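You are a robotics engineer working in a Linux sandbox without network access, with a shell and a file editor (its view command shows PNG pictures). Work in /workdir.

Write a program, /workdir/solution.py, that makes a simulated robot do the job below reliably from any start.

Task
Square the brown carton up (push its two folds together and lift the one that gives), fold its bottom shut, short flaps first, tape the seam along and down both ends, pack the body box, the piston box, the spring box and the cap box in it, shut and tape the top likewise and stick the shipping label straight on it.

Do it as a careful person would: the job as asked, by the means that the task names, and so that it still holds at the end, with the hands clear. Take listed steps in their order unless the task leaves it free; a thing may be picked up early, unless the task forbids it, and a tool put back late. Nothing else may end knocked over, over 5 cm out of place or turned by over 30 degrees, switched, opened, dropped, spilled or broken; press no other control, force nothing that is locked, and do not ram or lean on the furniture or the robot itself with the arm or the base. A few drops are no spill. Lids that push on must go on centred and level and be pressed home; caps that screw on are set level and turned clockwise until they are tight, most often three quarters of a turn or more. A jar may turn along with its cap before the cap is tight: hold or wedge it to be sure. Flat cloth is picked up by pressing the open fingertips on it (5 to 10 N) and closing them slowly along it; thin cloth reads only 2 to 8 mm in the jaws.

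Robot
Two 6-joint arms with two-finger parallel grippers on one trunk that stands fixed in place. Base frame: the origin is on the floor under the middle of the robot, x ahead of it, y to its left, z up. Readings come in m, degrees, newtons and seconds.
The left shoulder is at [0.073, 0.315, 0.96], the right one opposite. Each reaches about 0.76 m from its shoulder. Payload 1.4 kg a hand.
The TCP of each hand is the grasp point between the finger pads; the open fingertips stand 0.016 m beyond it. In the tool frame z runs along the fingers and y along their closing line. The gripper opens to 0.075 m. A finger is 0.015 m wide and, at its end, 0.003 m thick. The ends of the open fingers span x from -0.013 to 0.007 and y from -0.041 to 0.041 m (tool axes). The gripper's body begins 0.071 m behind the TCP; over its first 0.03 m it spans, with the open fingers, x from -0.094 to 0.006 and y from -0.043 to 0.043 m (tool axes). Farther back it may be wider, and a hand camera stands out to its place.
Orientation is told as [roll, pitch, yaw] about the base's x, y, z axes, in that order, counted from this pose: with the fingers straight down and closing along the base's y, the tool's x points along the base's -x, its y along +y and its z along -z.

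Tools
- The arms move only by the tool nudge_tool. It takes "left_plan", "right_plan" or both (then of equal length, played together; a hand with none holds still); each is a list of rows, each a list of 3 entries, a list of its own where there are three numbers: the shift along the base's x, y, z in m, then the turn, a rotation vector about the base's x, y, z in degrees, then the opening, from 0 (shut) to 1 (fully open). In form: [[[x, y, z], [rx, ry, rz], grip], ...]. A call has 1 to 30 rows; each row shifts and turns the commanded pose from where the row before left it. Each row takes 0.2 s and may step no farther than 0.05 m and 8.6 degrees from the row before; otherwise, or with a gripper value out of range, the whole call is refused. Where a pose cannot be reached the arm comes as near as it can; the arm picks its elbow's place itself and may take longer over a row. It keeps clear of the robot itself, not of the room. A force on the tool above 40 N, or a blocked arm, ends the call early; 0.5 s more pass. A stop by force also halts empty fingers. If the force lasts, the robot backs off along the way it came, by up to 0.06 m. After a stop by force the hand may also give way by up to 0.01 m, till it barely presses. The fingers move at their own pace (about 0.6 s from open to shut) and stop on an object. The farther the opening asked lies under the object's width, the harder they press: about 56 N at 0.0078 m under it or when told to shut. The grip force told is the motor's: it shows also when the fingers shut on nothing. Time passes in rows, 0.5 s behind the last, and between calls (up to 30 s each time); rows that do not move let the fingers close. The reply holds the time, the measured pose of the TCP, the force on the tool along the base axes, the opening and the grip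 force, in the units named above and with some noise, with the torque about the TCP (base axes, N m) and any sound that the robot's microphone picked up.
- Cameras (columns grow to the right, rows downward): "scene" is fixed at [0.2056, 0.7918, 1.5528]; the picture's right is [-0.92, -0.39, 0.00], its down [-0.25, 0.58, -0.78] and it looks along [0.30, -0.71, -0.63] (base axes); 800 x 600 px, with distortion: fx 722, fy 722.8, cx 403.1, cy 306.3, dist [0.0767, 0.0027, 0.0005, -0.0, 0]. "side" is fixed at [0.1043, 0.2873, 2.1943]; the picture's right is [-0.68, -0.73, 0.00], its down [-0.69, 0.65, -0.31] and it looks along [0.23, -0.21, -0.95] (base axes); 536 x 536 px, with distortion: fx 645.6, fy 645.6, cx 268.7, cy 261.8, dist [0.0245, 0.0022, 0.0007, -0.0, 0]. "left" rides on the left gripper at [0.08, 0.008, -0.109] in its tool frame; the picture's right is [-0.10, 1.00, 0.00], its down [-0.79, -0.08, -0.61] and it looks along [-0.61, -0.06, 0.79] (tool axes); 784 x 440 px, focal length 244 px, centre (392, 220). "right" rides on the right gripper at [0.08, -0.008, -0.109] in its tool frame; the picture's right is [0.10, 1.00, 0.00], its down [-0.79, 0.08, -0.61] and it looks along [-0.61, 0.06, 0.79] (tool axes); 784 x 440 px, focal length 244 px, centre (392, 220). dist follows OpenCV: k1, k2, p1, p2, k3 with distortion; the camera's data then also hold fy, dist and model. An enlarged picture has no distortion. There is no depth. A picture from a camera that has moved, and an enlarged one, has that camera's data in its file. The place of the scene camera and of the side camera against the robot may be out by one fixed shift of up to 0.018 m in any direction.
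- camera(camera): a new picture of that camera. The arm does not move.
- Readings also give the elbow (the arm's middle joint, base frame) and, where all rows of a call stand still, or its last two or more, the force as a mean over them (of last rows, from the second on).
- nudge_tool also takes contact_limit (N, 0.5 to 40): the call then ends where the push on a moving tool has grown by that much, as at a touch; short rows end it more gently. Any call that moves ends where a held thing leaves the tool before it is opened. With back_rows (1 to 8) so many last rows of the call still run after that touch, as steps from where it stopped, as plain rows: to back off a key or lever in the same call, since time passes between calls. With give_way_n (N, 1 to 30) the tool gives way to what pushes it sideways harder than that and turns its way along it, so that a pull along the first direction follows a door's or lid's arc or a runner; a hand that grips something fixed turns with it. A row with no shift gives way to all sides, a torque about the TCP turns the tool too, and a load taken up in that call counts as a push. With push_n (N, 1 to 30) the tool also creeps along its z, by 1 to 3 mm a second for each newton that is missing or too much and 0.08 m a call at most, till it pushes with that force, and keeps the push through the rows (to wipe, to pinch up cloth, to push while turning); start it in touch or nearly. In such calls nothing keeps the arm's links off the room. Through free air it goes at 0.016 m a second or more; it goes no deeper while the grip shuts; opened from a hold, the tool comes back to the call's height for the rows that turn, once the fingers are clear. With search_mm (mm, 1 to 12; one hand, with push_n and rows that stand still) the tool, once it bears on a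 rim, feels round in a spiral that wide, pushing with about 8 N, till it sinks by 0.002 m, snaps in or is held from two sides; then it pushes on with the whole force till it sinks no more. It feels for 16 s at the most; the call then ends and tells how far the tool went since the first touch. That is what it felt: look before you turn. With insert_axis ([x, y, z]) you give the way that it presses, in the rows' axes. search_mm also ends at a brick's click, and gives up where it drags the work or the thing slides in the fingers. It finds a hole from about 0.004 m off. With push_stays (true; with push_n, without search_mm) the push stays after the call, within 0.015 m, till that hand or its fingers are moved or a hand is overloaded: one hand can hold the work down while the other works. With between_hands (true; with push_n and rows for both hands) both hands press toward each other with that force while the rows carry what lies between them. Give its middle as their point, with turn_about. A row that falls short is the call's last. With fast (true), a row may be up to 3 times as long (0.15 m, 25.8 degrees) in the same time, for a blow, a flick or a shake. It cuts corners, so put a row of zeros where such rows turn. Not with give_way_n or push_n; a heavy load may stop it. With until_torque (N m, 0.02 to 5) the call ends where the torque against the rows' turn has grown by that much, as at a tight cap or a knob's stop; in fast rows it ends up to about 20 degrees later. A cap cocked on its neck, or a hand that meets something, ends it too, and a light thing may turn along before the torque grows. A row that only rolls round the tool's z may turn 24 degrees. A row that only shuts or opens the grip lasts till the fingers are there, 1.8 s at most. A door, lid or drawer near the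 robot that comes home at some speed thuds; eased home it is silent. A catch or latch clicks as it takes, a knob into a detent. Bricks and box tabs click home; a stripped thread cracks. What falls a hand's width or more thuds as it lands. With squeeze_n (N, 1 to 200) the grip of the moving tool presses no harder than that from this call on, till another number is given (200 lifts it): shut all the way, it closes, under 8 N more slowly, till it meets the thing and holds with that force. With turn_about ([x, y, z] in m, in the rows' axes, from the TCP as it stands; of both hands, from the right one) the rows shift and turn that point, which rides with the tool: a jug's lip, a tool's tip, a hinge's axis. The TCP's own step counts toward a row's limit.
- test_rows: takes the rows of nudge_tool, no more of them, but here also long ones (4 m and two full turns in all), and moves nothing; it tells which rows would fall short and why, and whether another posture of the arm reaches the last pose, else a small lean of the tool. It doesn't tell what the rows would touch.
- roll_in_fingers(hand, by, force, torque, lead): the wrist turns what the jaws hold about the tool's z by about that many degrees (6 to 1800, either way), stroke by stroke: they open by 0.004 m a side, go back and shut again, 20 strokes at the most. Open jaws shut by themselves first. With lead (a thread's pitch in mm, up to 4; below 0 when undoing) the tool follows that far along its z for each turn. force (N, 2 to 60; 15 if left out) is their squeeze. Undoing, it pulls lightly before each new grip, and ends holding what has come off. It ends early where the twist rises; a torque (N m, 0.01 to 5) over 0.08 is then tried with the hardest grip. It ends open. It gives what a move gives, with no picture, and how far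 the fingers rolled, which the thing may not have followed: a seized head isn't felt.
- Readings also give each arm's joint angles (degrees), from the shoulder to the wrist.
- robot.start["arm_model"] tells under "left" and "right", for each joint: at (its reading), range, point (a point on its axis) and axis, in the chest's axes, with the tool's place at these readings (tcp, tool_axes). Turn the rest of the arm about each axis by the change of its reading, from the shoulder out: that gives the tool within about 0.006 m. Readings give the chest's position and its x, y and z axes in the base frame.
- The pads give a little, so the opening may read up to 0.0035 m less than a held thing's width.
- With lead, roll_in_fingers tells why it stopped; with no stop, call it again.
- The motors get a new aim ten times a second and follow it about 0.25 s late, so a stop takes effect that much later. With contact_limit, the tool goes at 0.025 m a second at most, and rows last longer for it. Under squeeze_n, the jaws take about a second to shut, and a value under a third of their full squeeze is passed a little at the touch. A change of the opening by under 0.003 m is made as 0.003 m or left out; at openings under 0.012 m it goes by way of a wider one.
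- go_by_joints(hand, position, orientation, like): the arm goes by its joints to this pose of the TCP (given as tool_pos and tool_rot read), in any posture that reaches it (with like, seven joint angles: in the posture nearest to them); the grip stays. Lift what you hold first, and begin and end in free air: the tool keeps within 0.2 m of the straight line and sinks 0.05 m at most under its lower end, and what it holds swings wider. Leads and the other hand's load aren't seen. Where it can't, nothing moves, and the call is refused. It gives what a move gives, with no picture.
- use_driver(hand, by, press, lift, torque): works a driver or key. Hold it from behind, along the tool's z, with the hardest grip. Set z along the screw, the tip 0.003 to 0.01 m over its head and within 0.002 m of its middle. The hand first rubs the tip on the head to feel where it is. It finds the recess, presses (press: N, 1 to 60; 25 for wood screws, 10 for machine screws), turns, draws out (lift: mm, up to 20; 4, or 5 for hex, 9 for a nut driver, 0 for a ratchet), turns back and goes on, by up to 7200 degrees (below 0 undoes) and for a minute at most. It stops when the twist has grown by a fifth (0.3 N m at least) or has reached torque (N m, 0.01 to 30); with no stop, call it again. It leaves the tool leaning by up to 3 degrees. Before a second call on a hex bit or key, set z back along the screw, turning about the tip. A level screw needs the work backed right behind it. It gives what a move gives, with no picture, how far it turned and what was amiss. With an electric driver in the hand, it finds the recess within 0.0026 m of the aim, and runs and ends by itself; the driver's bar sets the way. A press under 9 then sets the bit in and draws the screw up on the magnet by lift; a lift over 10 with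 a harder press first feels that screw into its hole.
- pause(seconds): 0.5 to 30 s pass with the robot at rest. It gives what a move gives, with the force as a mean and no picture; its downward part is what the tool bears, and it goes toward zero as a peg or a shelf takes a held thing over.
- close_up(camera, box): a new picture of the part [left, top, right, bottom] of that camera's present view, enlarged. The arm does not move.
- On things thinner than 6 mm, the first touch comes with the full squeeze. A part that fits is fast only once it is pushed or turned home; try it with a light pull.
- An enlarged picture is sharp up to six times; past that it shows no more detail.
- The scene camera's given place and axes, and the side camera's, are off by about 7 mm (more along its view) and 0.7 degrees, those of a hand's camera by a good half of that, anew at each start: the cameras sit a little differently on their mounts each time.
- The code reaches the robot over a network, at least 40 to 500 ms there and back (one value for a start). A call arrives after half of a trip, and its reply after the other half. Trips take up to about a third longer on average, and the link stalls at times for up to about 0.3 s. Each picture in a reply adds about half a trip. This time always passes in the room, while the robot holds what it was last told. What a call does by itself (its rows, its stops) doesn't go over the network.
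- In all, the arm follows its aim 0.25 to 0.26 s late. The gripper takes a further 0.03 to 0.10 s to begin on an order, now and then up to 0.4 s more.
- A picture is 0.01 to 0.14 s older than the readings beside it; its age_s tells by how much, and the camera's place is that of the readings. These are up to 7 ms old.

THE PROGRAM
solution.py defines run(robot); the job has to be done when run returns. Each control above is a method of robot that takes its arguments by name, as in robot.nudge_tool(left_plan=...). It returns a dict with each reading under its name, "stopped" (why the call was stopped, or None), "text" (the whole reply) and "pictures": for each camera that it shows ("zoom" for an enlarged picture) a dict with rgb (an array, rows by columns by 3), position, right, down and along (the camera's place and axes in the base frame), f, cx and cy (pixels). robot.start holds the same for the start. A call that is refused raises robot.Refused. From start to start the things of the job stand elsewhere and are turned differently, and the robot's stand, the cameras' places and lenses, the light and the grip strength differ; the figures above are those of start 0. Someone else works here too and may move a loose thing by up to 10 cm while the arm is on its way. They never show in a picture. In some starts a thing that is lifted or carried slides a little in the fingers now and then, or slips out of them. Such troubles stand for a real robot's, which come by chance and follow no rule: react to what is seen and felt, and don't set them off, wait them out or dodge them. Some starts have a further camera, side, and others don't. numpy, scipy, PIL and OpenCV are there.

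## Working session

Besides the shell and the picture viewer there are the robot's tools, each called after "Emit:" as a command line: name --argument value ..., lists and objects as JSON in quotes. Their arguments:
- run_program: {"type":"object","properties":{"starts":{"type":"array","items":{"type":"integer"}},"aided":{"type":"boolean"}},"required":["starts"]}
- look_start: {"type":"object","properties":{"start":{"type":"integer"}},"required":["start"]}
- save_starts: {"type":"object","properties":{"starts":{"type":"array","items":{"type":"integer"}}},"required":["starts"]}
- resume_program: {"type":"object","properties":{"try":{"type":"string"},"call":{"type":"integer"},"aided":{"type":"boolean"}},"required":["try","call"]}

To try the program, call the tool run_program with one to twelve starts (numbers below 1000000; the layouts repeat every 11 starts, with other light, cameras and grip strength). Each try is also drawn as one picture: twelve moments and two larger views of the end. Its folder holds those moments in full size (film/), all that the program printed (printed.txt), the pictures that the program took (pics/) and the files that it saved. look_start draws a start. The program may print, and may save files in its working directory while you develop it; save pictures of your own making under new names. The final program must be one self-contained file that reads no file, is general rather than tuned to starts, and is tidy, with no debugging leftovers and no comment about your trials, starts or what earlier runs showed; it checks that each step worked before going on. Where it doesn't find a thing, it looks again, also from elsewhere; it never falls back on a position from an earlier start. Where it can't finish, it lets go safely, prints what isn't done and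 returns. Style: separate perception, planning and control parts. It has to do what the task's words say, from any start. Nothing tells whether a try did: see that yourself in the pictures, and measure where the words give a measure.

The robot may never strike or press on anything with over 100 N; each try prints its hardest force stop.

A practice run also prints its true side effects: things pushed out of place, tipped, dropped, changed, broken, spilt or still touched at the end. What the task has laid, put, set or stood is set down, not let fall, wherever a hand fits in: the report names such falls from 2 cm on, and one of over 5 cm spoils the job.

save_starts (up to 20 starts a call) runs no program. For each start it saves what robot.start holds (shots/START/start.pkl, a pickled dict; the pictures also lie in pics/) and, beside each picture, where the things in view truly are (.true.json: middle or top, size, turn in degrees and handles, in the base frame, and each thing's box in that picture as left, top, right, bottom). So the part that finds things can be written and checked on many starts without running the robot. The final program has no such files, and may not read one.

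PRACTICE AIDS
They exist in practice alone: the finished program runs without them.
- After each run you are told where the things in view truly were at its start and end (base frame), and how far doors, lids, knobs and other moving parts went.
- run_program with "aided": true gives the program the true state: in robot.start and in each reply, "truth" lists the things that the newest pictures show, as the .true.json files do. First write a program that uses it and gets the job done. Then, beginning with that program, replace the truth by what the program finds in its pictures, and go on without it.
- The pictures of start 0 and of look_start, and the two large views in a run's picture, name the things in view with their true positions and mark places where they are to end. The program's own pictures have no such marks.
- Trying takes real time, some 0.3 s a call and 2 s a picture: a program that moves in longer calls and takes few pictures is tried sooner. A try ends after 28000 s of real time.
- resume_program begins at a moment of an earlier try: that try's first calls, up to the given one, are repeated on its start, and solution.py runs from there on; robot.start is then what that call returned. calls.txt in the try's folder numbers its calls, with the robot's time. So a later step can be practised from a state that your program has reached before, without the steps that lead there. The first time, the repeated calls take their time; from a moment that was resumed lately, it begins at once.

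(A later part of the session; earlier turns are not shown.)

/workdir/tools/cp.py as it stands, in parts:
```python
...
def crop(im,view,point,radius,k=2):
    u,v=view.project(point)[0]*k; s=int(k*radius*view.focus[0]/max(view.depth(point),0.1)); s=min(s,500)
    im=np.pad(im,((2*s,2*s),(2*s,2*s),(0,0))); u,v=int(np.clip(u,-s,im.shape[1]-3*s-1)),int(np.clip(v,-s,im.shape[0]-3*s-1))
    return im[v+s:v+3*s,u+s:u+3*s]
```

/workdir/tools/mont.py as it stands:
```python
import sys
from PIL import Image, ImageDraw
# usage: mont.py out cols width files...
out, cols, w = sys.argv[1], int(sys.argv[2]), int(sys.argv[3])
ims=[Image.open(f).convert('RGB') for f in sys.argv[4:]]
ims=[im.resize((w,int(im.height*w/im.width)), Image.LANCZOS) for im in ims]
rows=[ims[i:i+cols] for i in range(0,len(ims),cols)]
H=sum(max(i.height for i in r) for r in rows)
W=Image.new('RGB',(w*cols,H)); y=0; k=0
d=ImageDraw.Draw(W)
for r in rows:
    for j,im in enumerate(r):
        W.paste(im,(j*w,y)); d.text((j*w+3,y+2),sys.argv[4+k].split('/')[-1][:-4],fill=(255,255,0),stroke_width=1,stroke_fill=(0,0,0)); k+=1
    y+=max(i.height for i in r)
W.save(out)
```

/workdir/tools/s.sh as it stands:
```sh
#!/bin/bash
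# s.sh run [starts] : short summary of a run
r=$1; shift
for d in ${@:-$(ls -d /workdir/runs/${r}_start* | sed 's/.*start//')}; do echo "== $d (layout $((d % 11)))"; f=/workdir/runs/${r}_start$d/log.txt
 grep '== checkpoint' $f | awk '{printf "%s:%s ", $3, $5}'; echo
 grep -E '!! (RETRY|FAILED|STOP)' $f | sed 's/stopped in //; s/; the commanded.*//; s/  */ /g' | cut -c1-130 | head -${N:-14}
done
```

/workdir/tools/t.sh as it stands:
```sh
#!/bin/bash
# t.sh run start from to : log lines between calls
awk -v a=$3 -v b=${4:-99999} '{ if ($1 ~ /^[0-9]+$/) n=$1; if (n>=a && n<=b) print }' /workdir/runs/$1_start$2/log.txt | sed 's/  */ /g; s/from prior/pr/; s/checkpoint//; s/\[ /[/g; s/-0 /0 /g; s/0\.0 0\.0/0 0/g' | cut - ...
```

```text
truly, at the start (base frame, m): brown carton middle [0.398, 0.115, 0.742], turned -84.0 degrees; body box middle [0.33, 0.384, 0.762], turned -89.0 degrees; brown carton inside top [0.356, 0.111, 0.818], turned -84.0 degrees; piston box middle [0.328, 0.296, 0.762], turned -94.0 degrees; spring box middle [0.452, 0.381, 0.762], turned -92.0 degrees; cap box middle [0.45, 0.293, 0.762], turned -88.0 degrees; shipping label middle [0.331, -0.387, 0.815], turned -80.0 degrees; brown carton back bottom flap middle [0.328, -0.043, 0.751], turned to 0.0 degrees (shut 90.0, open 0.0); grey goods tray middle [0.39, 0.339, 0.745], turned -91.0 degrees; brown carton front bottom flap middle [0.312, 0.106, 0.742], turned to 0.0 degrees (shut 90.0, open 0.0); brown carton back wall middle [0.414, -0.034, 0.751], turned to 178.0 degrees (shut 90.0, open 0.0); brown carton left bottom flap middle [0.313, 0.137, 0.748], turned to 0.0 degrees (shut 90.0, open 0.0); brown carton left wall middle [0.395, 0.145, 0.748], turned to 2.0 degrees (shut 90.0,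 open 0.0); brown carton back top flap middle [0.499, -0.025, 0.751], turned to 0.0 degrees (shut 90.0, open 0.0); brown carton front top flap middle [0.484, 0.124, 0.742], turned to 0.0 degrees (shut 90.0, open 0.0); red tape gun middle [0.423, -0.217, 0.769], turned 1.0 degrees
truly, at the end (base frame, m): brown carton middle [0.479, -0.064, 0.79], turned -163.0 degrees; shipping label middle [0.466, -0.016, 0.84], turned -72.0 degrees; label feeder middle [0.357, -0.383, 0.777], turned -80.0 degrees; grey goods tray middle [0.39, 0.339, 0.745], turned -91.0 degrees; red tape gun middle [0.422, -0.219, 0.769], turned 1.0 degrees; brown carton back wall middle [0.433, 0.082, 0.79], turned to 90.3 degrees (shut 90.0, open 0.0); brown carton back top flap middle [0.444, 0.046, 0.838], turned to 90.0 degrees (shut 90.0, open 0.0); brown carton right top flap middle [0.39, -0.011, 0.834], turned to 89.8 degrees (shut 90.0, open 0.0); blue t-shirt middle [0.602, -0.469, 0.78], its own corners (two of the hem, then the upper outer ends) [[0.646, -0.528, 0.745], [0.598, -0.492, 0.745], [0.609, -0.37, 0.745], [0.685, -0.508, 0.745]], the middle of its top edge [0.595, -0.444, 0.801], 17% lying open; brown carton right wall middle [0.354, -0.022, 0.79], turned to 89.7 degrees (shut 90.0, open 0.0); brown carton front top flap middle [0.468, -0.028, 0.838], turned to 90.1 degrees (shut 90.0, open 0.0); shirt basket middle [0.6, -0.465, 0.765], turned -90.0 degrees; brown carton left top flap middle [0.521, 0.029, 0.834], turned to 89.8 degrees (shut 90.0, open 0.0); brown carton back bottom flap middle [0.444, 0.046, 0.742], turned to 90.0 degrees (shut 90.0, open 0.0)
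truly, parts that move: brown carton back bottom flap turns from 90 (shut) to 0 (open) degrees: 0 at the start, -6.2 to 90.3 on the way, 90 at the end; brown carton front bottom flap turns from 90 (shut) to 0 (open) degrees: 0 at the start, -2.2 to 90.3 on the way, 90 at the end; brown carton back wall turns from 90 (shut) to 0 (open) degrees: 178 at the start, 45 to 178 on the way, 90.3 at the end; brown carton left bottom flap turns from 90 (shut) to 0 (open) degrees: 0 at the start, 0 to 146.5 on the way, 89.7 at the end; brown carton left wall turns from 90 (shut) to 0 (open) degrees: 2 at the start, 2 to 123.6 on the way, 89.7 at the end; brown carton back top flap turns from 90 (shut) to 0 (open) degrees: 0 at the start, -0.9 to 90.3 on the way, 90 at the end; brown carton front top flap turns from 90 (shut) to 0 (open) degrees: 0 at the start, -1.2 to 90.3 on the way, 90.1 at the end; brown carton left top flap turns from 90 (shut) to 0 (open) degrees: 0 at the start, -5.1 to 133.1 on the way, 89.8 at the end
Trying again: the tape does not hold

start 58: the program ran to its end; ended at 1578 s after 1091 calls; force stops 0; side effects: none; picture: runs/074_start58/film.png
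truly, at the start (base frame, m): brown carton middle [0.42, 0.167, 0.742], turned -78.0 degrees; body box middle [0.387, 0.437, 0.762], turned -88.0 degrees; brown carton inside top [0.379, 0.158, 0.818], turned -78.0 degrees; piston box middle [0.387, 0.349, 0.762], turned -93.0 degrees; spring box middle [0.509, 0.437, 0.762], turned -91.0 degrees; cap box middle [0.509, 0.349, 0.762], turned -87.0 degrees; shipping label middle [0.422, -0.337, 0.815], turned -97.0 degrees; brown carton back bottom flap middle [0.367, 0.002, 0.751], turned to 0.0 degrees (shut 90.0, open 0.0); brown carton front bottom flap middle [0.336, 0.149, 0.742], turned to 0.0 degrees (shut 90.0, open 0.0); brown carton left bottom flap middle [0.333, 0.179, 0.748], turned to 0.0 degrees (shut 90.0, open 0.0); brown carton back wall middle [0.451, 0.02, 0.751], turned to 178.0 degrees (shut 90.0, open 0.0); brown carton left wall middle [0.414, 0.196, 0.748], turned to 2.0 degrees (shut 90.0, open 0.0); grey goods tray middle [0.448, 0.393, 0.745], turned -90.0 degrees; brown carton back top flap middle [0.536, 0.038, 0.751], turned to 0.0 degrees (shut 90.0, open 0.0); brown carton left top flap middle [0.494, 0.213, 0.748], turned to 0.0 degrees (shut 90.0, open 0.0); red tape gun middle [0.461, -0.164, 0.769], turned -3.0 degrees
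truly, at the end (base frame, m): brown carton middle [0.521, -0.027, 0.79], turned -178.0 degrees; shipping label middle [0.51, 0.081, 0.84], turned -88.0 degrees; label feeder middle [0.447, -0.34, 0.777], turned -97.0 degrees; grey goods tray middle [0.448, 0.393, 0.745], turned -90.0 degrees; red tape gun middle [0.462, -0.161, 0.769], turned -3.0 degrees; brown carton back top flap middle [0.516, 0.089, 0.838], turned to 90.0 degrees (shut 90.0, open 0.0); brown carton right top flap middle [0.449, 0.047, 0.834], turned to 89.7 degrees (shut 90.0, open 0.0); brown carton back wall middle [0.514, 0.127, 0.79], turned to 90.3 degrees (shut 90.0, open 0.0); brown carton right wall middle [0.411, 0.045, 0.79], turned to 89.7 degrees (shut 90.0, open 0.0); blue t-shirt middle [0.652, -0.419, 0.78], its own corners (two of the hem, then the upper outer ends) [[0.696, -0.478, 0.745], [0.648, -0.442, 0.745], [0.659, -0.32, 0.745], [0.735, -0.458, 0.745]], the middle of its top edge [0.645, -0.394, 0.801], 17% lying open; brown carton back bottom flap middle [0.516, 0.089, 0.742], turned to 90.0 degrees (shut 90.0, open 0.0); brown carton front top flap middle [0.519, 0.011, 0.838], turned to 90.0 degrees (shut 90.0, open 0.0)
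truly, parts that move: brown carton back bottom flap turns from 90 (shut) to 0 (open) degrees: 0 at the start, -8.2 to 90.3 on the way, 90 at the end; brown carton front bottom flap turns from 90 (shut) to 0 (open) degrees: 0 at the start, -2.4 to 90.3 on the way, 90 at the end; brown carton left bottom flap turns from 90 (shut) to 0 (open) degrees: 0 at the start, 0 to 141.3 on the way, 89.7 at the end; brown carton back wall turns from 90 (shut) to 0 (open) degrees: 178 at the start, 45 to 178 on the way, 90.3 at the end; brown carton left wall turns from 90 (shut) to 0 (open) degrees: 2 at the start, 2 to 131.3 on the way, 89.7 at the end; brown carton back top flap turns from 90 (shut) to 0 (open) degrees: 0 at the start, -1.1 to 90.3 on the way, 90 at the end; brown carton left top flap turns from 90 (shut) to 0 (open) degrees: 0 at the start, -5.1 to 131.5 on the way, 89.7 at the end; brown carton front top flap turns from 90 (shut) to 0 (open) degrees: 0 at the start, -1 to 90.3 on the way, 90 at the end
Trying again: the box has slid in the fingers
Trying again: the tape does not take

start 59: the program ran to its end; ended at 1373 s after 929 calls; force stops 0; side effects: none; picture: runs/074_start59/film.png
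truly, at the start (base frame, m): brown carton middle [0.458, 0.032, 0.742], turned 19.0 degrees; body box middle [0.388, 0.326, 0.762], turned -83.0 degrees; brown carton inside top [0.471, -0.008, 0.819], turned 19.0 degrees; piston box middle [0.396, 0.239, 0.762], turned -88.0 degrees; spring box middle [0.51, 0.336, 0.762], turned -86.0 degrees; cap box middle [0.517, 0.249, 0.762], turned -82.0 degrees; shipping label middle [0.424, -0.428, 0.815], turned -103.0 degrees; grey goods tray middle [0.453, 0.288, 0.745], turned -85.0 degrees; label feeder middle [0.449, -0.433, 0.777], turned -103.0 degrees; brown carton left top flap middle [0.402, 0.1, 0.749], turned to 0.0 degrees (shut 90.0, open 0.0); brown carton front top flap middle [0.429, 0.114, 0.743], turned to 0.0 degrees (shut 90.0, open 0.0); red tape gun middle [0.472, -0.261, 0.769], turned 6.0 degrees; brown carton back top flap middle [0.571, 0.162, 0.752], turned to -0.4 degrees (shut 90.0, open 0.0); brown carton left wall middle [0.429, 0.022, 0.749], turned to 2.0 degrees (shut 90.0, open 0.0); brown carton back wall middle [0.599, 0.081, 0.751], turned to 178.0 degrees (shut 90.0, open 0.0); brown carton left bottom flap middle [0.456, -0.056, 0.748], turned to 0.0 degrees (shut 90.0, open 0.0)
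truly, at the end (base frame, m): brown carton middle [0.547, 0.052, 0.79], turned -4.0 degrees; shipping label middle [0.549, 0.003, 0.84], turned -95.0 degrees; label feeder middle [0.449, -0.433, 0.777], turned -103.0 degrees; grey goods tray middle [0.453, 0.288, 0.745], turned -85.0 degrees; red tape gun middle [0.472, -0.258, 0.769], turned 6.0 degrees; brown carton back wall middle [0.535, -0.101, 0.79], turned to 90.1 degrees (shut 90.0, open 0.0); brown carton back top flap middle [0.538, -0.063, 0.838], turned to 89.7 degrees (shut 90.0, open 0.0); brown carton left top flap middle [0.473, -0.019, 0.834], turned to 89.8 degrees (shut 90.0, open 0.0); brown carton left wall middle [0.435, -0.016, 0.79], turned to 89.9 degrees (shut 90.0, open 0.0)
truly, parts that move: brown carton left top flap turns from 90 (shut) to 0 (open) degrees: 0 at the start, -4.9 to 133.1 on the way, 89.8 at the end; brown carton front top flap turns from 90 (shut) to 0 (open) degrees: 0 at the start, -1.2 to 90.3 on the way, 90.1 at the end; brown carton back top flap turns from 90 (shut) to 0 (open) degrees: -0.4 at the start, -2.1 to 90.3 on the way, 89.7 at the end; brown carton left wall turns from 90 (shut) to 0 (open) degrees: 2 at the start, 2 to 135 on the way, 89.9 at the end; brown carton back wall turns from 90 (shut) to 0 (open) degrees: 178 at the start, 45 to 178 on the way, 90.1 at the end; brown carton left bottom flap turns from 90 (shut) to 0 (open) degrees: 0 at the start, 0 to 145.9 on the way, 89.7 at the end; brown carton right top flap turns from 90 (shut) to 0 (open) degrees: -0 at the start, -0 to 133.1 on the way, 89.8 at the end; brown carton back bottom flap turns from 90 (shut) to 0 (open) degrees: 0 at the start, -6.4 to 90.3 on the way, 89.9 at the end

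start 60: the program ran to its end; ended at 1539 s after 989 calls; force stops 0; side effects: none; picture: runs/074_start60/film.png
truly, at the start (base frame, m): brown carton middle [0.545, 0.173, 0.742], turned -88.0 degrees; body box middle [0.437, 0.437, 0.762], turned -88.0 degrees; brown carton inside top [0.503, 0.172, 0.818], turned -88.0 degrees; piston box middle [0.437, 0.349, 0.762], turned -93.0 degrees; spring box middle [0.559, 0.437, 0.762], turned -91.0 degrees; cap box middle [0.559, 0.349, 0.762], turned -87.0 degrees; shipping label middle [0.433, -0.351, 0.815], turned -106.0 degrees; brown carton back bottom flap middle [0.464, 0.021, 0.751], turned to 0.0 degrees (shut 90.0, open 0.0); brown carton right bottom flap middle [0.468, -0.009, 0.744], turned to -0.0 degrees (shut 90.0, open 0.0); brown carton front bottom flap middle [0.459, 0.171, 0.742], turned to 0.0 degrees (shut 90.0, open 0.0); brown carton back wall middle [0.55, 0.024, 0.751], turned to 178.0 degrees (shut 90.0, open 0.0); brown carton left bottom flap middle [0.462, 0.201, 0.748], turned to 0.0 degrees (shut 90.0, open 0.0); red tape gun middle [0.538, -0.175, 0.769], turned -2.0 degrees; grey goods tray middle [0.498, 0.393, 0.745], turned -90.0 degrees; brown carton left wall middle [0.544, 0.203, 0.748], turned to 2.0 degrees (shut 90.0, open 0.0); brown carton back top flap middle [0.636, 0.026, 0.751], turned to 0.0 degrees (shut 90.0, open 0.0)
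truly, at the end (base frame, m): brown carton middle [0.558, -0.056, 0.79], turned -176.0 degrees; shipping label middle [0.551, 0.05, 0.84], turned -85.0 degrees; label feeder middle [0.458, -0.358, 0.777], turned -106.0 degrees; grey goods tray middle [0.498, 0.393, 0.745], turned -90.0 degrees; red tape gun middle [0.536, -0.173, 0.769], turned -1.0 degrees; brown carton back wall middle [0.546, 0.097, 0.79], turned to 90.1 degrees (shut 90.0, open 0.0); brown carton back top flap middle [0.549, 0.059, 0.838], turned to 90.0 degrees (shut 90.0, open 0.0); brown carton right top flap middle [0.484, 0.015, 0.834], turned to 89.7 degrees (shut 90.0, open 0.0); brown carton right wall middle [0.445, 0.012, 0.79], turned to 89.9 degrees (shut 90.0, open 0.0)
truly, parts that move: brown carton back bottom flap turns from 90 (shut) to 0 (open) degrees: 0 at the start, -7.8 to 90.3 on the way, 89.9 at the end; brown carton right bottom flap turns from 90 (shut) to 0 (open) degrees: -0 at the start, -0 to 137.8 on the way, 89.7 at the end; brown carton front bottom flap turns from 90 (shut) to 0 (open) degrees: 0 at the start, -2.2 to 90.3 on the way, 89.9 at the end; brown carton back wall turns from 90 (shut) to 0 (open) degrees: 178 at the start, 46.1 to 178 on the way, 90.1 at the end; brown carton left bottom flap turns from 90 (shut) to 0 (open) degrees: 0 at the start, 0 to 143.6 on the way, 89.7 at the end; brown carton left wall turns from 90 (shut) to 0 (open) degrees: 2 at the start, 2 to 129.1 on the way, 89.9 at the end; brown carton back top flap turns from 90 (shut) to 0 (open) degrees: 0 at the start, -1.3 to 90.3 on the way, 90 at the end; brown carton left top flap turns from 90 (shut) to 0 (open) degrees: 0 at the start, -5.1 to 133.1 on the way, 89.7 at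 the end

start 61: the program ran to its end; ended at 1526 s after 928 calls; force stops 0; side effects: none; picture: runs/074_start61/film.png
truly, at the start (base frame, m): brown carton middle [0.403, 0.165, 0.742], turned -90.0 degrees; body box middle [0.337, 0.437, 0.762], turned -88.0 degrees; brown carton inside top [0.361, 0.165, 0.818], turned -90.0 degrees; piston box middle [0.337, 0.349, 0.762], turned -93.0 degrees; spring box middle [0.459, 0.437, 0.762], turned -91.0 degrees; cap box middle [0.459, 0.349, 0.762], turned -87.0 degrees; shipping label middle [0.377, -0.33, 0.815], turned -90.0 degrees; brown carton back bottom flap middle [0.317, 0.015, 0.751], turned to 0.0 degrees (shut 90.0, open 0.0); brown carton right bottom flap middle [0.321, -0.015, 0.744], turned to -0.0 degrees (shut 90.0, open 0.0); brown carton back wall middle [0.403, 0.015, 0.751], turned to 178.0 degrees (shut 90.0, open 0.0); brown carton right wall middle [0.403, -0.015, 0.744], turned to 2.0 degrees (shut 90.0, open 0.0); brown carton front bottom flap middle [0.317, 0.165, 0.742], turned to 0.0 degrees (shut 90.0, open 0.0); brown carton left bottom flap middle [0.321, 0.195, 0.748], turned to 0.0 degrees (shut 90.0, open 0.0); grey goods tray middle [0.398, 0.393, 0.745], turned -90.0 degrees; brown carton back top flap middle [0.49, 0.015, 0.751], turned to 0.0 degrees (shut 90.0, open 0.0); brown carton right top flap middle [0.486, -0.015, 0.744], turned to -0.0 degrees (shut 90.0, open 0.0)
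truly, at the end (base frame, m): brown carton middle [0.472, -0.058, 0.79], turned 176.0 degrees; shipping label middle [0.474, 0.05, 0.84], turned -94.0 degrees; label feeder middle [0.403, -0.33, 0.777], turned -90.0 degrees; grey goods tray middle [0.398, 0.393, 0.745], turned -90.0 degrees; red tape gun middle [0.439, -0.183, 0.769], turned 0.0 degrees; brown carton back top flap middle [0.48, 0.058, 0.838], turned to 90.1 degrees (shut 90.0, open 0.0); brown carton back wall middle [0.483, 0.096, 0.79], turned to 90.3 degrees (shut 90.0, open 0.0); brown carton right top flap middle [0.409, 0.024, 0.834], turned to 89.8 degrees (shut 90.0, open 0.0); blue t-shirt middle [0.602, -0.419, 0.78], its own corners (two of the hem, then the upper outer ends) [[0.646, -0.478, 0.745], [0.598, -0.442, 0.745], [0.609, -0.32, 0.745], [0.685, -0.458, 0.745]], the middle of its top edge [0.595, -0.394, 0.801], 17% lying open; brown carton right wall middle [0.371, 0.027, 0.79], turned to 89.7 degrees (shut 90.0, open 0.0); shirt basket middle [0.6, -0.415, 0.765], turned -90.0 degrees; brown carton front top flap middle [0.475, -0.02, 0.838], turned to 90.1 degrees (shut 90.0, open 0.0)
truly, parts that move: brown carton back bottom flap turns from 90 (shut) to 0 (open) degrees: 0 at the start, -7 to 90.3 on the way, 90 at the end; brown carton right bottom flap turns from 90 (shut) to 0 (open) degrees: -0 at the start, -0 to 141.3 on the way, 89.7 at the end; brown carton back wall turns from 90 (shut) to 0 (open) degrees: 178 at the start, 45 to 178 on the way, 90.3 at the end; brown carton right wall turns from 90 (shut) to 0 (open) degrees: 2 at the start, 2 to 135 on the way, 89.7 at the end; brown carton front bottom flap turns from 90 (shut) to 0 (open) degrees: 0 at the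 start, -2.5 to 90.4 on the way, 90 at the end; brown carton left bottom flap turns from 90 (shut) to 0 (open) degrees: 0 at the start, 0 to 141.5 on the way, 89.7 at the end; brown carton back top flap turns from 90 (shut) to 0 (open) degrees: 0 at the start, -1.5 to 90.3 on the way, 90.1 at the end; brown carton right top flap turns from 90 (shut) to 0 (open) degrees: -0 at the start, -0 to 133.1 on the way, 89.8 at the end
Trying again: the body box has been moved

start 62: the program ran to its end; ended at 1547 s after 997 calls; force stops 0; side effects: none; picture: runs/074_start62/film.png
truly, at the start (base frame, m): brown carton middle [0.422, 0.057, 0.742], turned -72.0 degrees; body box middle [0.387, 0.341, 0.762], turned -89.0 degrees; brown carton inside top [0.382, 0.043, 0.818], turned -72.0 degrees; piston box middle [0.385, 0.253, 0.762], turned -94.0 degrees; spring box middle [0.509, 0.339, 0.762], turned -92.0 degrees; cap box middle [0.507, 0.251, 0.762], turned -88.0 degrees; shipping label middle [0.429, -0.471, 0.815], turned -83.0 degrees; label feeder middle [0.455, -0.467, 0.777], turned -83.0 degrees; grey goods tray middle [0.447, 0.296, 0.745], turned -91.0 degrees; red tape gun middle [0.457, -0.293, 0.769], turned -1.0 degrees; brown carton left bottom flap middle [0.335, 0.059, 0.748], turned to 0.0 degrees (shut 90.0, open 0.0); brown carton left wall middle [0.413, 0.085, 0.748], turned to 2.0 degrees (shut 90.0, open 0.0); brown carton front bottom flap middle [0.34, 0.03, 0.742], turned to 0.0 degrees (shut 90.0, open 0.0); brown carton left top flap middle [0.491, 0.111, 0.748], turned to 0.0 degrees (shut 90.0, open 0.0); brown carton right bottom flap middle [0.4, -0.14, 0.744], turned to -0.0 degrees (shut 90.0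, open 0.0); brown carton front top flap middle [0.504, 0.084, 0.742], turned to 0.0 degrees (shut 90.0, open 0.0)
truly, at the end (base frame, m): brown carton middle [0.499, 0.069, 0.79], turned 14.0 degrees; body box middle [0.481, -0.055, 0.764], turned -74.0 degrees; shipping label middle [0.522, -0.041, 0.84], turned -77.0 degrees; label feeder middle [0.455, -0.467, 0.777], turned -83.0 degrees; red tape gun middle [0.452, -0.294, 0.769], turned -1.0 degrees; grey goods tray middle [0.447, 0.296, 0.745], turned -91.0 degrees; brown carton left top flap middle [0.451, -0.022, 0.834], turned to 89.7 degrees (shut 90.0, open 0.0); brown carton left wall middle [0.414, -0.032, 0.79], turned to 89.7 degrees (shut 90.0, open 0.0); brown carton back top flap middle [0.527, -0.043, 0.838], turned to 89.9 degrees (shut 90.0, open 0.0); brown carton back wall middle [0.537, -0.08, 0.79], turned to 90.3 degrees (shut 90.0, open 0.0); brown carton front top flap middle [0.508, 0.032, 0.838], turned to 90.0 degrees (shut 90.0, open 0.0)
truly, parts that move: brown carton left bottom flap turns from 90 (shut) to 0 (open) degrees: 0 at the start, 0 to 145.2 on the way, 89.7 at the end; brown carton left wall turns from 90 (shut) to 0 (open) degrees: 2 at the start, 2 to 133 on the way, 89.7 at the end; brown carton front bottom flap turns from 90 (shut) to 0 (open) degrees: 0 at the start, -2.3 to 90.3 on the way, 89.9 at the end; brown carton left top flap turns from 90 (shut) to 0 (open) degrees: 0 at the start, -4.8 to 133.1 on the way, 89.7 at the end; brown carton right bottom flap turns from 90 (shut) to 0 (open) degrees: -0 at the start, -0 to 139.1 on the way, 89.7 at the end; brown carton front top flap turns from 90 (shut) to 0 (open) degrees: 0 at the start, -1.5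 to 90.3 on the way, 90 at the end; brown carton back bottom flap turns from 90 (shut) to 0 (open) degrees: 0 at the start, -7 to 90.3 on the way, 89.9 at the end; brown carton back wall turns from 90 (shut) to 0 (open) degrees: 178 at the start, 47 to 178 on the way, 90.3 at the end
Trying again: the roller has left its way

start 64: the program ran to its end; ended at 1598 s after 960 calls; force stops 0; side effects: none; picture: runs/074_start64/film.png
truly, at the start (base frame, m): brown carton middle [0.478, 0.003, 0.742], turned -99.0 degrees; body box middle [0.437, 0.287, 0.762], turned -88.0 degrees; brown carton inside top [0.436, 0.01, 0.818], turned -99.0 degrees; piston box middle [0.437, 0.199, 0.762], turned -93.0 degrees; spring box middle [0.559, 0.287, 0.762], turned -91.0 degrees; cap box middle [0.559, 0.199, 0.762], turned -87.0 degrees; shipping label middle [0.425, -0.48, 0.815], turned -107.0 degrees; brown carton back bottom flap middle [0.37, -0.132, 0.751], turned to 0.0 degrees (shut 90.0, open 0.0); brown carton right bottom flap middle [0.369, -0.162, 0.744], turned to -0.0 degrees (shut 90.0, open 0.0); brown carton back wall middle [0.455, -0.145, 0.751], turned to 178.0 degrees (shut 90.0, open 0.0); brown carton front bottom flap middle [0.392, 0.016, 0.742], turned to 0.0 degrees (shut 90.0, open 0.0); brown carton left bottom flap middle [0.401, 0.045, 0.748], turned to 0.0 degrees (shut 90.0, open 0.0); brown carton left wall middle [0.482, 0.033, 0.748], turned to 2.0 degrees (shut 90.0, open 0.0); brown carton back top flap middle [0.54, -0.158, 0.751], turned to 0.0 degrees (shut 90.0, open 0.0); brown carton front top flap middle [0.563, -0.01, 0.742], turned to 0.0 degrees (shut 90.0, open 0.0); brown carton left top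 flap middle [0.564, 0.02, 0.748], turned to 0.0 degrees (shut 90.0, open 0.0)
truly, at the end (base frame, m): brown carton middle [0.552, 0.084, 0.79], turned -6.0 degrees; piston box middle [0.495, 0.046, 0.764], turned -106.0 degrees; shipping label middle [0.545, 0.031, 0.841], turned -98.0 degrees; label feeder middle [0.45, -0.487, 0.777], turned -107.0 degrees; grey goods tray middle [0.498, 0.243, 0.745], turned -90.0 degrees; red tape gun middle [0.568, -0.309, 0.769], turned -3.0 degrees; brown carton left top flap middle [0.475, 0.016, 0.834], turned to 89.8 degrees (shut 90.0, open 0.0); brown carton left wall middle [0.437, 0.02, 0.79], turned to 89.8 degrees (shut 90.0, open 0.0); brown carton back wall middle [0.535, -0.069, 0.79], turned to 90.2 degrees (shut 90.0, open 0.0); brown carton front top flap middle [0.548, 0.046, 0.838], turned to 90.1 degrees (shut 90.0, open 0.0)
truly, parts that move: brown carton back bottom flap turns from 90 (shut) to 0 (open) degrees: 0 at the start, -5 to 90.3 on the way, 89.9 at the end; brown carton right bottom flap turns from 90 (shut) to 0 (open) degrees: -0 at the start, -0 to 140.7 on the way, 89.7 at the end; brown carton back wall turns from 90 (shut) to 0 (open) degrees: 178 at the start, 45 to 178 on the way, 90.2 at the end; brown carton front bottom flap turns from 90 (shut) to 0 (open) degrees: 0 at the start, -3 to 90.3 on the way, 89.9 at the end; brown carton left bottom flap turns from 90 (shut) to 0 (open) degrees: 0 at the start, 0 to 140.7 on the way, 89.7 at the end; brown carton left wall turns from 90 (shut) to 0 (open) degrees: 2 at the start, 2 to 135 on the way, 89.8 at the end; brown carton back top flap turns from 90 (shut) to 0 (open) degrees: 0 at the start, -3.7 to 90.3 on the way, 89.7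 at the end; brown carton front top flap turns from 90 (shut) to 0 (open) degrees: 0 at the start, -1.3 to 90.3 on the way, 90.1 at the end

start 65: the program ran to its end; ended at 1849 s after 959 calls; force stops 0; side effects: none; picture: runs/074_start65/film.png
truly, at the start (base frame, m): brown carton middle [0.505, 0.207, 0.742], turned -66.0 degrees; body box middle [0.44, 0.49, 0.762], turned -88.0 degrees; brown carton inside top [0.466, 0.19, 0.818], turned -66.0 degrees; piston box middle [0.439, 0.402, 0.762], turned -93.0 degrees; spring box middle [0.562, 0.489, 0.762], turned -91.0 degrees; cap box middle [0.561, 0.401, 0.762], turned -87.0 degrees; shipping label middle [0.437, -0.316, 0.815], turned -106.0 degrees; grey goods tray middle [0.5, 0.445, 0.745], turned -90.0 degrees; brown carton back bottom flap middle [0.486, 0.035, 0.751], turned to 0.0 degrees (shut 90.0, open 0.0); brown carton front bottom flap middle [0.426, 0.172, 0.742], turned to 0.0 degrees (shut 90.0, open 0.0); brown carton left bottom flap middle [0.417, 0.201, 0.748], turned to 0.0 degrees (shut 90.0, open 0.0); brown carton right bottom flap middle [0.501, 0.009, 0.744], turned to -0.0 degrees (shut 90.0, open 0.0); brown carton left wall middle [0.493, 0.234, 0.748], turned to 2.0 degrees (shut 90.0, open 0.0); brown carton left top flap middle [0.568, 0.267, 0.748], turned to 0.0 degrees (shut 90.0, open 0.0); brown carton back wall middle [0.565, 0.069, 0.751], turned to 178.0 degrees (shut 90.0, open 0.0); brown carton front top flap middle [0.584, 0.241, 0.742], turned to 0.0 degrees (shut 90.0, open 0.0)
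truly, at the end (base frame, m): brown carton middle [0.573, 0.032, 0.79], turned -167.0 degrees; shipping label middle [0.544, 0.139, 0.84], turned -77.0 degrees; label feeder middle [0.462, -0.323, 0.777], turned -106.0 degrees; grey goods tray middle [0.501, 0.445, 0.745], turned -90.0 degrees; brown carton back top flap middle [0.547, 0.145, 0.838], turned to 89.9 degrees (shut 90.0, open 0.0); brown carton right top flap middle [0.488, 0.091, 0.834], turned to 89.7 degrees (shut 90.0, open 0.0); brown carton back wall middle [0.538, 0.182, 0.79], turned to 90.0 degrees (shut 90.0, open 0.0); brown carton right wall middle [0.451, 0.083, 0.79], turned to 90.0 degrees (shut 90.0, open 0.0); brown carton back bottom flap middle [0.547, 0.144, 0.742], turned to 89.9 degrees (shut 90.0, open 0.0); brown carton front top flap middle [0.564, 0.069, 0.838], turned to 89.9 degrees (shut 90.0, open 0.0)
truly, parts that move: brown carton back bottom flap turns from 90 (shut) to 0 (open) degrees: 0 at the start, -4.4 to 90.3 on the way, 89.9 at the end; brown carton front bottom flap turns from 90 (shut) to 0 (open) degrees: 0 at the start, -2.5 to 90.3 on the way, 89.9 at the end; brown carton left bottom flap turns from 90 (shut) to 0 (open) degrees: 0 at the start, 0 to 143.9 on the way, 89.7 at the end; brown carton right bottom flap turns from 90 (shut) to 0 (open) degrees: -0 at the start, -0 to 141.4 on the way, 89.7 at the end; brown carton left wall turns from 90 (shut) to 0 (open) degrees: 2 at the start, 2 to 135 on the way, 90 at the end; brown carton left top flap turns from 90 (shut) to 0 (open) degrees: 0 at the start, -5.3 to 133.1 on the way, 89.7 at the end; brown carton back wall turns from 90 (shut) to 0 (open) degrees: 178 at the start, 45 to 178 on the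 way, 90 at the end; brown carton front top flap turns from 90 (shut) to 0 (open) degrees: 0 at the start, -0.8 to 90.3 on the way, 89.9 at the end

start 52: the program ran to its end; ended at 1512 s after 999 calls; force stops 0; side effects: none; picture: runs/074_start52/film.png
truly, at the start (base frame, m): brown carton middle [0.455, 0.102, 0.742], turned -72.0 degrees; body box middle [0.437, 0.387, 0.762], turned -88.0 degrees; brown carton inside top [0.415, 0.089, 0.818], turned -72.0 degrees; piston box middle [0.437, 0.299, 0.762], turned -93.0 degrees; spring box middle [0.559, 0.387, 0.762], turned -91.0 degrees; cap box middle [0.559, 0.299, 0.762], turned -87.0 degrees; shipping label middle [0.434, -0.424, 0.815], turned -98.0 degrees; brown carton front bottom flap middle [0.373, 0.076, 0.742], turned to 0.0 degrees (shut 90.0, open 0.0); brown carton left bottom flap middle [0.368, 0.105, 0.748], turned to 0.0 degrees (shut 90.0, open 0.0); brown carton back bottom flap middle [0.418, -0.067, 0.751], turned to 0.0 degrees (shut 90.0, open 0.0); brown carton left wall middle [0.446, 0.13, 0.748], turned to 2.0 degrees (shut 90.0, open 0.0); brown carton back wall middle [0.5, -0.041, 0.751], turned to 178.0 degrees (shut 90.0, open 0.0); brown carton left top flap middle [0.525, 0.155, 0.748], turned to 0.0 degrees (shut 90.0, open 0.0); brown carton front top flap middle [0.538, 0.128, 0.742], turned to 0.0 degrees (shut 90.0, open 0.0); brown carton back top flap middle [0.583, -0.015, 0.751], turned to 0.0 degrees (shut 90.0, open 0.0); red tape gun middle [0.522, -0.212, 0.769], turned 10.0 degrees
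truly, at the end (base frame, m): brown carton middle [0.564, 0.096, 0.79], turned 0.0 degrees; shipping label middle [0.563, 0.05, 0.84], turned -90.0 degrees; label feeder middle [0.46, -0.428, 0.777], turned -98.0 degrees; grey goods tray middle [0.498, 0.343, 0.745], turned -90.0 degrees; red tape gun middle [0.521, -0.217, 0.769], turned 10.0 degrees; brown carton left top flap middle [0.495, 0.019, 0.834], turned to 89.7 degrees (shut 90.0, open 0.0); brown carton front top flap middle [0.564, 0.058, 0.838], turned to 89.9 degrees (shut 90.0, open 0.0); brown carton left wall middle [0.457, 0.02, 0.79], turned to 90.0 degrees (shut 90.0, open 0.0)
truly, parts that move: brown carton front bottom flap turns from 90 (shut) to 0 (open) degrees: 0 at the start, -2.2 to 90.3 on the way, 89.9 at the end; brown carton left bottom flap turns from 90 (shut) to 0 (open) degrees: 0 at the start, 0 to 144.4 on the way, 89.7 at the end; brown carton back bottom flap turns from 90 (shut) to 0 (open) degrees: 0 at the start, -6.4 to 90.3 on the way, 89.9 at the end; brown carton left wall turns from 90 (shut) to 0 (open) degrees: 2 at the start, 2 to 135 on the way, 90 at the end; brown carton back wall turns from 90 (shut) to 0 (open) degrees: 178 at the start, 45 to 178 on the way, 90 at the end; brown carton left top flap turns from 90 (shut) to 0 (open) degrees: 0 at the start, -5.4 to 133.1 on the way, 89.7 at the end; brown carton front top flap turns from 90 (shut) to 0 (open) degrees: 0 at the start, -0.9 to 90.3 on the way, 89.9 at the end; brown carton back top flap turns from 90 (shut) to 0 (open) degrees: 0 at the start, -1.2 to 90.3 on the way, 89.7 at the end
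Trying again: the box has slid in the fingers
```

```bash
cd /workdir; mkdir -p old/v74 && cp src/*.py old/v74/; tools/s.sh 074 | grep -v "^survey"; grep -c leant runs/074_start*/log.txt | tr '\n' ' '; for s in 56 57 58 62; do grep '== checkpoint' runs/074_start$s/log.txt | awk '{printf "%s:%s ", $3, $5}'; echo; done; ls runs/074_start41/*.png
```

```text
== 41 (layout 8)
== 44 (layout 0)
== 52 (layout 8)
!! RETRY 572 pack the box has slid in the fingers
== 56 (layout 1)
 !! STOP 158 row 9 (left hand): the force on the tool passed its limit at 40 N (the readings are from after the ['stopped in row 9
!! RETRY 158 square_up an arm was stopped
== 57 (layout 2)
!! RETRY 788 seal the tape does not hold
== 58 (layout 3)
!! RETRY 594 pack the box has slid in the fingers
!! RETRY 833 seal the tape does not take
== 59 (layout 4)
== 60 (layout 5)
== 61 (layout 6)
!! RETRY 400 pack the body box has been moved
== 62 (layout 7)
!! RETRY 788 seal the roller has left its way
== 64 (layout 9)
== 65 (layout 10)
runs/074_start41/log.txt:1 runs/074_start44/log.txt:3 runs/074_start52/log.txt:2 runs/074_start56/log.txt:3 runs/074_start57/log.txt:3 runs/074_start58/log.txt:1 runs/074_start59/log.txt:5 runs/074_start60/log.txt:4 runs/074_start61/log.txt:3 runs/074_start62/log.txt:2 runs/074_start64/log.txt:3 runs/074_start65/log.txt:6 survey:61 gun:108 blank:125 blank:190 square:234 up:250 short-1:288 turned-1:307 long-1:362 bottom:416 over:437 placed:459 packed:681 short1:719 turned1:738 creased:759 long1:816 top:874 shifted:891 label:945 home:985 rest:986 
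survey:63 gun:108 blank:125 square:168 up:187 short-1:227 turned-1:247 long-1:303 bottom:357 over:377 placed:398 packed:600 short1:638 turned1:658 creased:676 long1:731 long1:845 top:902 shifted:920 label:973 home:1022 rest:1023 
survey:62 gun:110 blank:127 square:175 up:197 short-1:233 turned-1:250 long-1:306 bottom:360 over:381 placed:401 packed:685 short1:721 turned1:740 creased:761 long1:815 long1:903 top:960 shifted:978 label:1048 home:1090 rest:1091 
survey:60 gun:102 blank:119 square:164 up:187 short-1:228 turned-1:248 long-1:305 bottom:358 over:381 placed:401 packed:633 short1:669 turned1:691 creased:710 long1:765 long1:817 top:869 shifted:887 label:956 home:996 rest:997 
runs/074_start41/film.png
runs/074_start41/lg909.png
runs/074_start41/z357.png
runs/074_start41/z839.png
```

```bash
cd /workdir && python3 tools/mont.py tmp/m1.png 4 400 $(for s in 41 44 52 56 57 58 59 60 61 62 64 65; do ls runs/074_start$s/lg*.png | tail -1; done); CUT=160 tools/t.sh 074 57 742 789 | grep -v "body\|^ *cpu" | sed 's/ | R/ R/' | cut -c1-135
```

```text
742 move t1123 R 371 -236 855 e 4 0 -1/0 -1 0 F 1 -1 -5 w22
 plan tape [14. 6. 54.05 -0. 49.99 -55. -39.48] -0.158
743 tape_far t1133 R 602 -98 1016 e -2 1 -2/0 1 0 F 0 0 -4 w22
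744 move t1135 R 590 -93 984 e -2 0 -4/0 1 0 F 1 0 -5 w22 lag48
745 move t1136 R 590 -92 985 e -2 0 -2/0 0 0 F 2 0 -4 w22 lag48*
746 move t1137 R 590 -92 984 e -2 1 -3/0 1 0 F 0 -1 -4 w22 lag45
747 move t1138 R 591 -93 984 e -1 0 -3/0 0 0 F -2 -1 -4 w22 lag48
748 move t1139 R 584 -89 991 e 3 -2 3/0 0 0 F 4 -2 -4 w22
 roller [-121.368 -0.841 -51.788] shift [0. 0.504 0. ]
749 move t1142 L 419 5 851 e -3 4 -10/1 2 0 F -1 3 17 w28 R 583 -88 1027 e 1 -1 -1/0 0 0 F 5 -2 -6 w22 lag48
 ! 749 ['heard: rip, rip']
 roller [-118.813 -0.887 -16.077] shift [0. 1.037 0. ]
750 move t1143 L 418 5 851 e -4 5 -10/1 2 0 F 0 1 14 w28 g4:9+0,93 R 584 -90 1028 e 2 -1 0/0 0 0 F 0 0 -4 w22
 roller [-121.89 0.193 -14.439] shift [-1.813 0.921 0. ]
751 move t1146 R 569 -80 1057 e -1 2 -1/0 0 0 F 2 0 -5 w22 lag46*
 roller [-94.037 0.153 13.774] shift [-1.813 0.829 0. ]
752 move t1148 R 569 -81 1058 e -1 1 -0/0 0 0 F 1 1 -4 w22 lag45*
753 move t1149 R 568 -80 1052 e -2 2 0/0 0 0 F 2 1 -1 w22
 ! 753 ['heard: rip']
 roller [-92.339 0.147 9.109] shift [-1.813 0.741 0. ]
754 move t1151 R 550 -72 1051 e 4 -3 -1/-1 -1 -1 F 2 0 2 w22
 ! 754 ['heard: rip']
 roller [-62.286 1.865 7.946] shift [-1.813 -0.378 0. ]
755 move t1153 L 422 6 854 e 4 1 3/-1 0 0 F -3 2 7 w28 g4:8+0,89
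756 move t1158 L 529 28 841 e 1 3 -12/1 2 0 F 1 1 14 w0 g5:12+0,90
757 move t1162 R 464 -26 1048 e 2 -2 0/-1 0 -1 F 2 0 2 w22
 ! 757 ['heard: rip, rip']
 roller [-6.716 2.473 8.286] shift [-1.813 -1.861 -1.054]
758 move t1167 R 366 27 1028 e 0 -2 1/0 0 0 F 1 1 1 w22
 ! 758 ['heard: rip, rip, rip']
 roller [47.29 1.702 8.858] shift [-1.813 -2.883 -1.054]
759 move t1171 R 291 71 997 e 1 1 0/0 0 0 F 0 0 2 w22
 ! 759 ['heard: rip, rip, rip']
 roller [90.174 -2.677 9.104] shift [-1.813 -1.276 -1.054]
760 move t1172 R 289 69 999 e 0 1 2/0 -1 0 F 1 1 -4 w22
 roller [90.267 -1.95 11.398] shift [-1.813 -0.106 -1.054]
761 move t1176 R 255 89 969 e -2 4 4/1 0 0 F -1 0 -4 w22
 roller [127.719 -4.962 -15.774] shift [-1.813 2.871 2.398]
762 move t1177 R 255 87 965 e -2 2 -0/0 0 0 F 0 1 -6 w22
763 move t1178 R 255 85 967 e -1 1 2/1 0 0 F 0 1 -4 w22
764 move t1179 R 258 84 965 e 1 -1 -1/0 0 0 F -1 -2 -3 w22
765 move t1180 R 262 77 965 e -1 -1 -0/0 0 0 F -2 2 -5 w22
 ! 765 ['heard: rip']
 roller [114.275 4.215 -19.055] shift [-1.813 0.342 2.398]
766 move t1182 L 528 27 840 e 1 2 -12/1 2 0 F 1 -2 14 w0 g5:12+0,93 R 265 80 947 e 0 0 -1/0 0 0 F -5 3 -2 w22
 roller [113.069 0.676 -36.806] shift [-2.725 -0.064 2.398]
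767 move t1183 R 265 80 932 e 0 0 -1/0 0 0 F -5 3 -3 w22
 ! 767 ['heard: rip, snap, rip']
 roller [113.006 -0.55 -51.847] shift [-2.725 0.267 2.398]
768 move t1185 R 275 74 942 e 0 0 -0/1 0 0 F -3 3 -5 w22
 tilt 50 [113.34 -1.249 -53.3 ]
769 move t1186 R 283 68 950 e -1 -2 -1/0 -1 0 F -3 2 -5 w22 lag48
 tilt 46 [113.233 0.84 -52.726]
770 move t1188 R 292 62 960 e -1 -3 1/0 -1 0 F -2 0 -5 w22
 tilt 42 [114.17 2.205 -50.9 ]
771 move t1190 R 302 58 967 e -1 -2 0/0 -1 0 F -2 0 -4 w22
 ! 771 ['heard: snap']
 tilt 38 [115.132 2.022 -50.891]
772 move t1191 L 529 28 839 e 1 1 -1/0 2 0 F -2 1 14 w0 g5:13+0,91 R 301 58 967 e -1 0 1/0 0 0 F 0 1 -4 w22
773 move t1194 R 274 72 1053 e 0 -3 -2/0 0 0 F 0 1 -4 w22 lag48
774 move t1196 L 530 28 846 e 0 0 7/-2 1 -1 F -2 0 3 w0 g5:11-0,77
775 move t1197 L 531 29 891 e 1 1 -4/0 0 -1 F -4 -1 0 w0
776 put_gun t1204 R 367 -232 857 e 0 3 0/0 -1 0 F -1 0 -4 w22
777 move t1206 R 365 -232 783 e -2 2 -0/0 0 0 F 0 0 -4 w22
778 move t1207 R 367 -232 771 e 0 2 -0/0 -1 0 F 1 1 4 w22
779 move t1209 R 367 -232 771 e 0 2 -0/0 -1 0 F 0 0 0 w53
780 move t1210 R 364 -234 843 e -3 0 -3/0 0 0 F 0 0 -1 w53
 see 783 gun 0.55/0.55/0.55/0.55 (siscri) at [0.309 -0.25 0.769] h179 pr [-0. 2.] 1.1 tilt 0 ERR -2.7 -3.0 0.0 | 0 0 -1.1
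 see 787 carton 0.75/0.80 (siscleri) at [0.493 -0.038 0.792] h152 pr [0. -0.] 0.3 open 90/90 kb=90/80 fb=90/83 kt=90/55 ft=90/51 ERR -0
!! RETRY 788 seal the tape does not hold
 !! margin 789 left 1.9 [13. 78. 24. 64. 21. 5.]
789 move t1215 L 529 33 890 e -2 3 -1/0 0 -1 F -4 0 0 w0 R 360 -234 841 e -4 -1 -2/0 0 0 F 2 0 0 w53
 !! margin 790 left 1.9 [13. 78. 24. 64. 21. 5.]
```

View /workdir/tmp/m1.png

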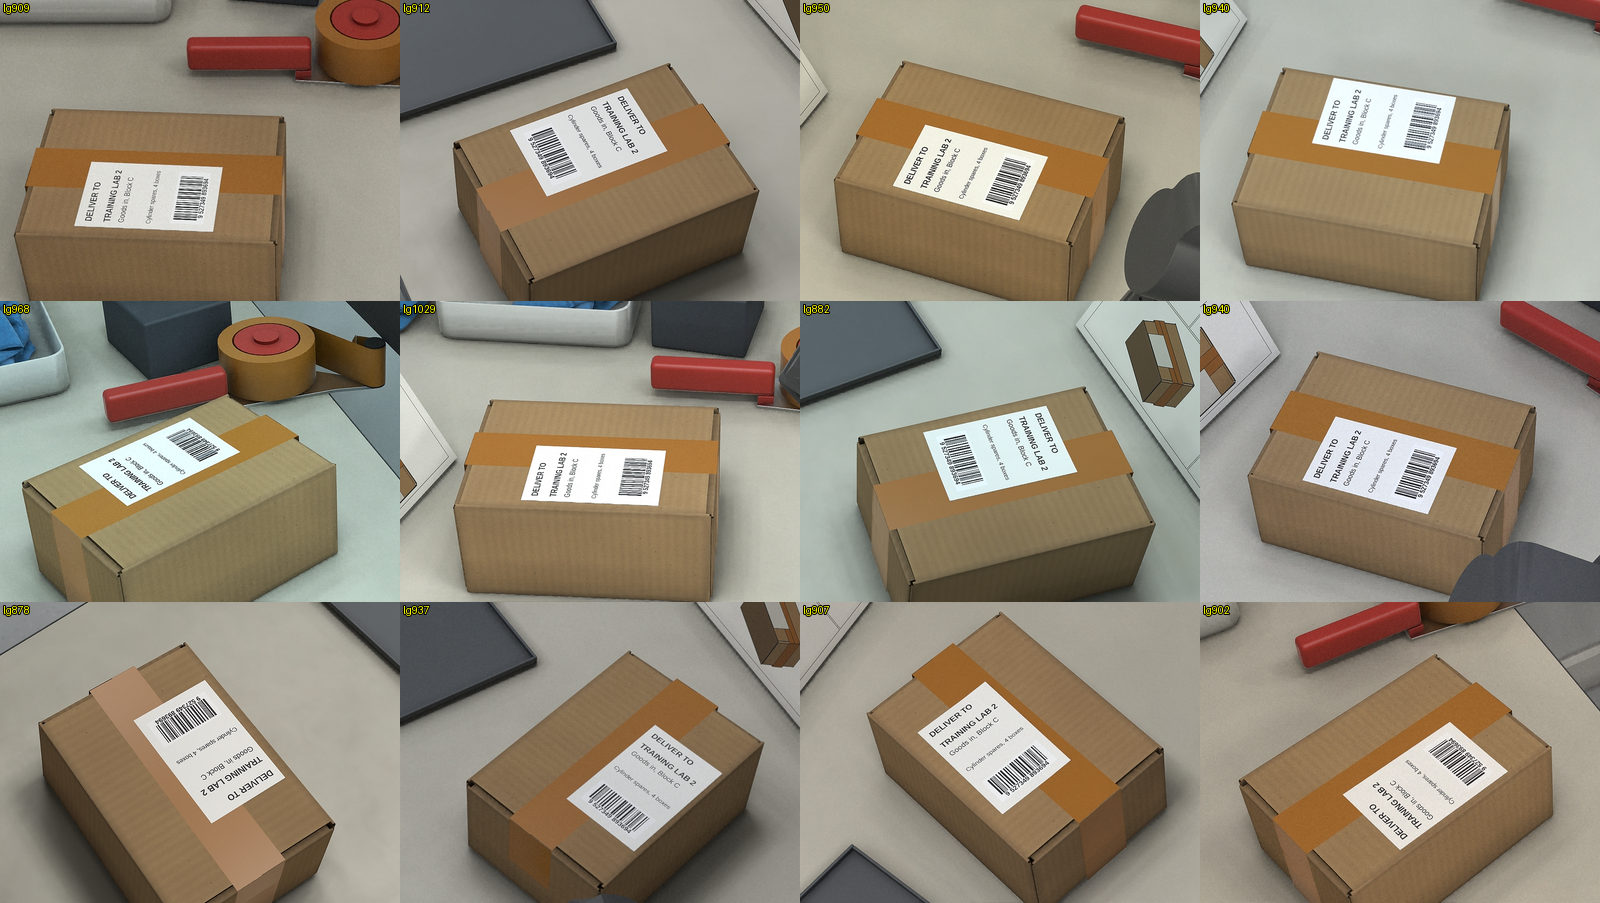

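```bash
cd /workdir && for s in 41 44 52 56 57 58 59 60 61 62 64 65; do echo -n "$s: "; grep -A1 "heard.*snap" runs/074_start$s/log.txt | grep -v "^--" | sed -E "s/ +/ /g; s/shift.*//; s/heard: //; s/\.[0-9]+//g; s/roller //; s/ ! //; s/rip/r/g; s/snap/S/g; s/[][',]//g" | tr '\n' ' '; echo; done; python3 - <<'EOF'
from PIL import Image
import glob
out = Image.new('RGB', (1600, 800))
for i, (s, box) in enumerate([(44, (0.1, 0.45, 0.5, 1)), (57, (0.0, 0.45, 0.4, 1)), (59, (0.1, 0.4, 0.5, 0.98)), (62, (0.1, 0.45, 0.5, 1)), (64, (0.55, 0.42, 0.95, 0.98)), (65, (0.05, 0.45, 0.45, 1)), (52, (0.55, 0.4, 0.95, 0.95)), (60, (0.6, 0.35, 1, 0.9))]):
    im = Image.open(sorted(glob.glob('runs/074_start%d/lg*.png' % s))[-1]); W, H = im.size
    from PIL import ImageOps
    out.paste(ImageOps.autocontrast(im.crop((box[0] * W, box[1] * H, box[2] * W, box[3] * H)), preserve_tone=True).resize((400, 400), Image.LANCZOS), (400 * (i % 4), 400 * (i // 4)))
out.save('tmp/m2.png')
EOF
```

```text
41: 340 S  tilt 42 108 5 -52 798 r S r r  -124 -0 -13  821 S  tilt 38 116 5 -55  
44: 335 S  tilt 42 115 -0 -48 804 r S r  -118 -0 -9  824 r S r  119 2 -48   828 S  tilt 38 124 6 -60  
52: 343 S  tilt 38 116 5 -50 846 r S r  -119 0 -13  861 r S r  115 2 -47  865 S  tilt 38 119 4 -56 
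56: 399 S  tilt 38 112 3 -50 857 S  tilt 38 118 7 -57 
57: 340 S  tilt 38 112 6 -54 767 r S r  113 -0 -51  771 S  tilt 38 115 2 -50 862 r S r r  -118 -0 -17  880 r S r  113 0 -50  884 S  tilt 38 115 0 -53 
58: 344 S  tilt 38 119 4 -52  917 r S r r  -121 -0 -11  940 S  tilt 38 121 6 -60 
59: 334 S  tilt 38 113 6 -54 774 r S r r  -120 -1 -15  795 S  tilt 38 116 5 -56 
60: 353 S  tilt 38 118 11 -55 833 r S r r  -117 1 -14  856 S  tilt 38 124 3 -55 
61: 325 S  tilt 38 117 5 -53 768 r S r  -115 -0 -20  786 r S r  121 2 -51  790 S  tilt 38 122 3 -52 
62: 341 S  tilt 38 115 6 -55 797 S 798 move t1185 R 402 -332 781 e 2 -2 -1/-0 -0 0 F 0 0 -3 w22 846 r S r  115 0 -52  850 S  tilt 38 120 4 -59 
64: 335 S  tilt 42 114 4 -47 798 r S r  -121 -0 -15  822 S  tilt 38 120 6 -53 
65: 348 S  tilt 38 113 7 -56  821 S  tilt 38 123 6 -61 
```

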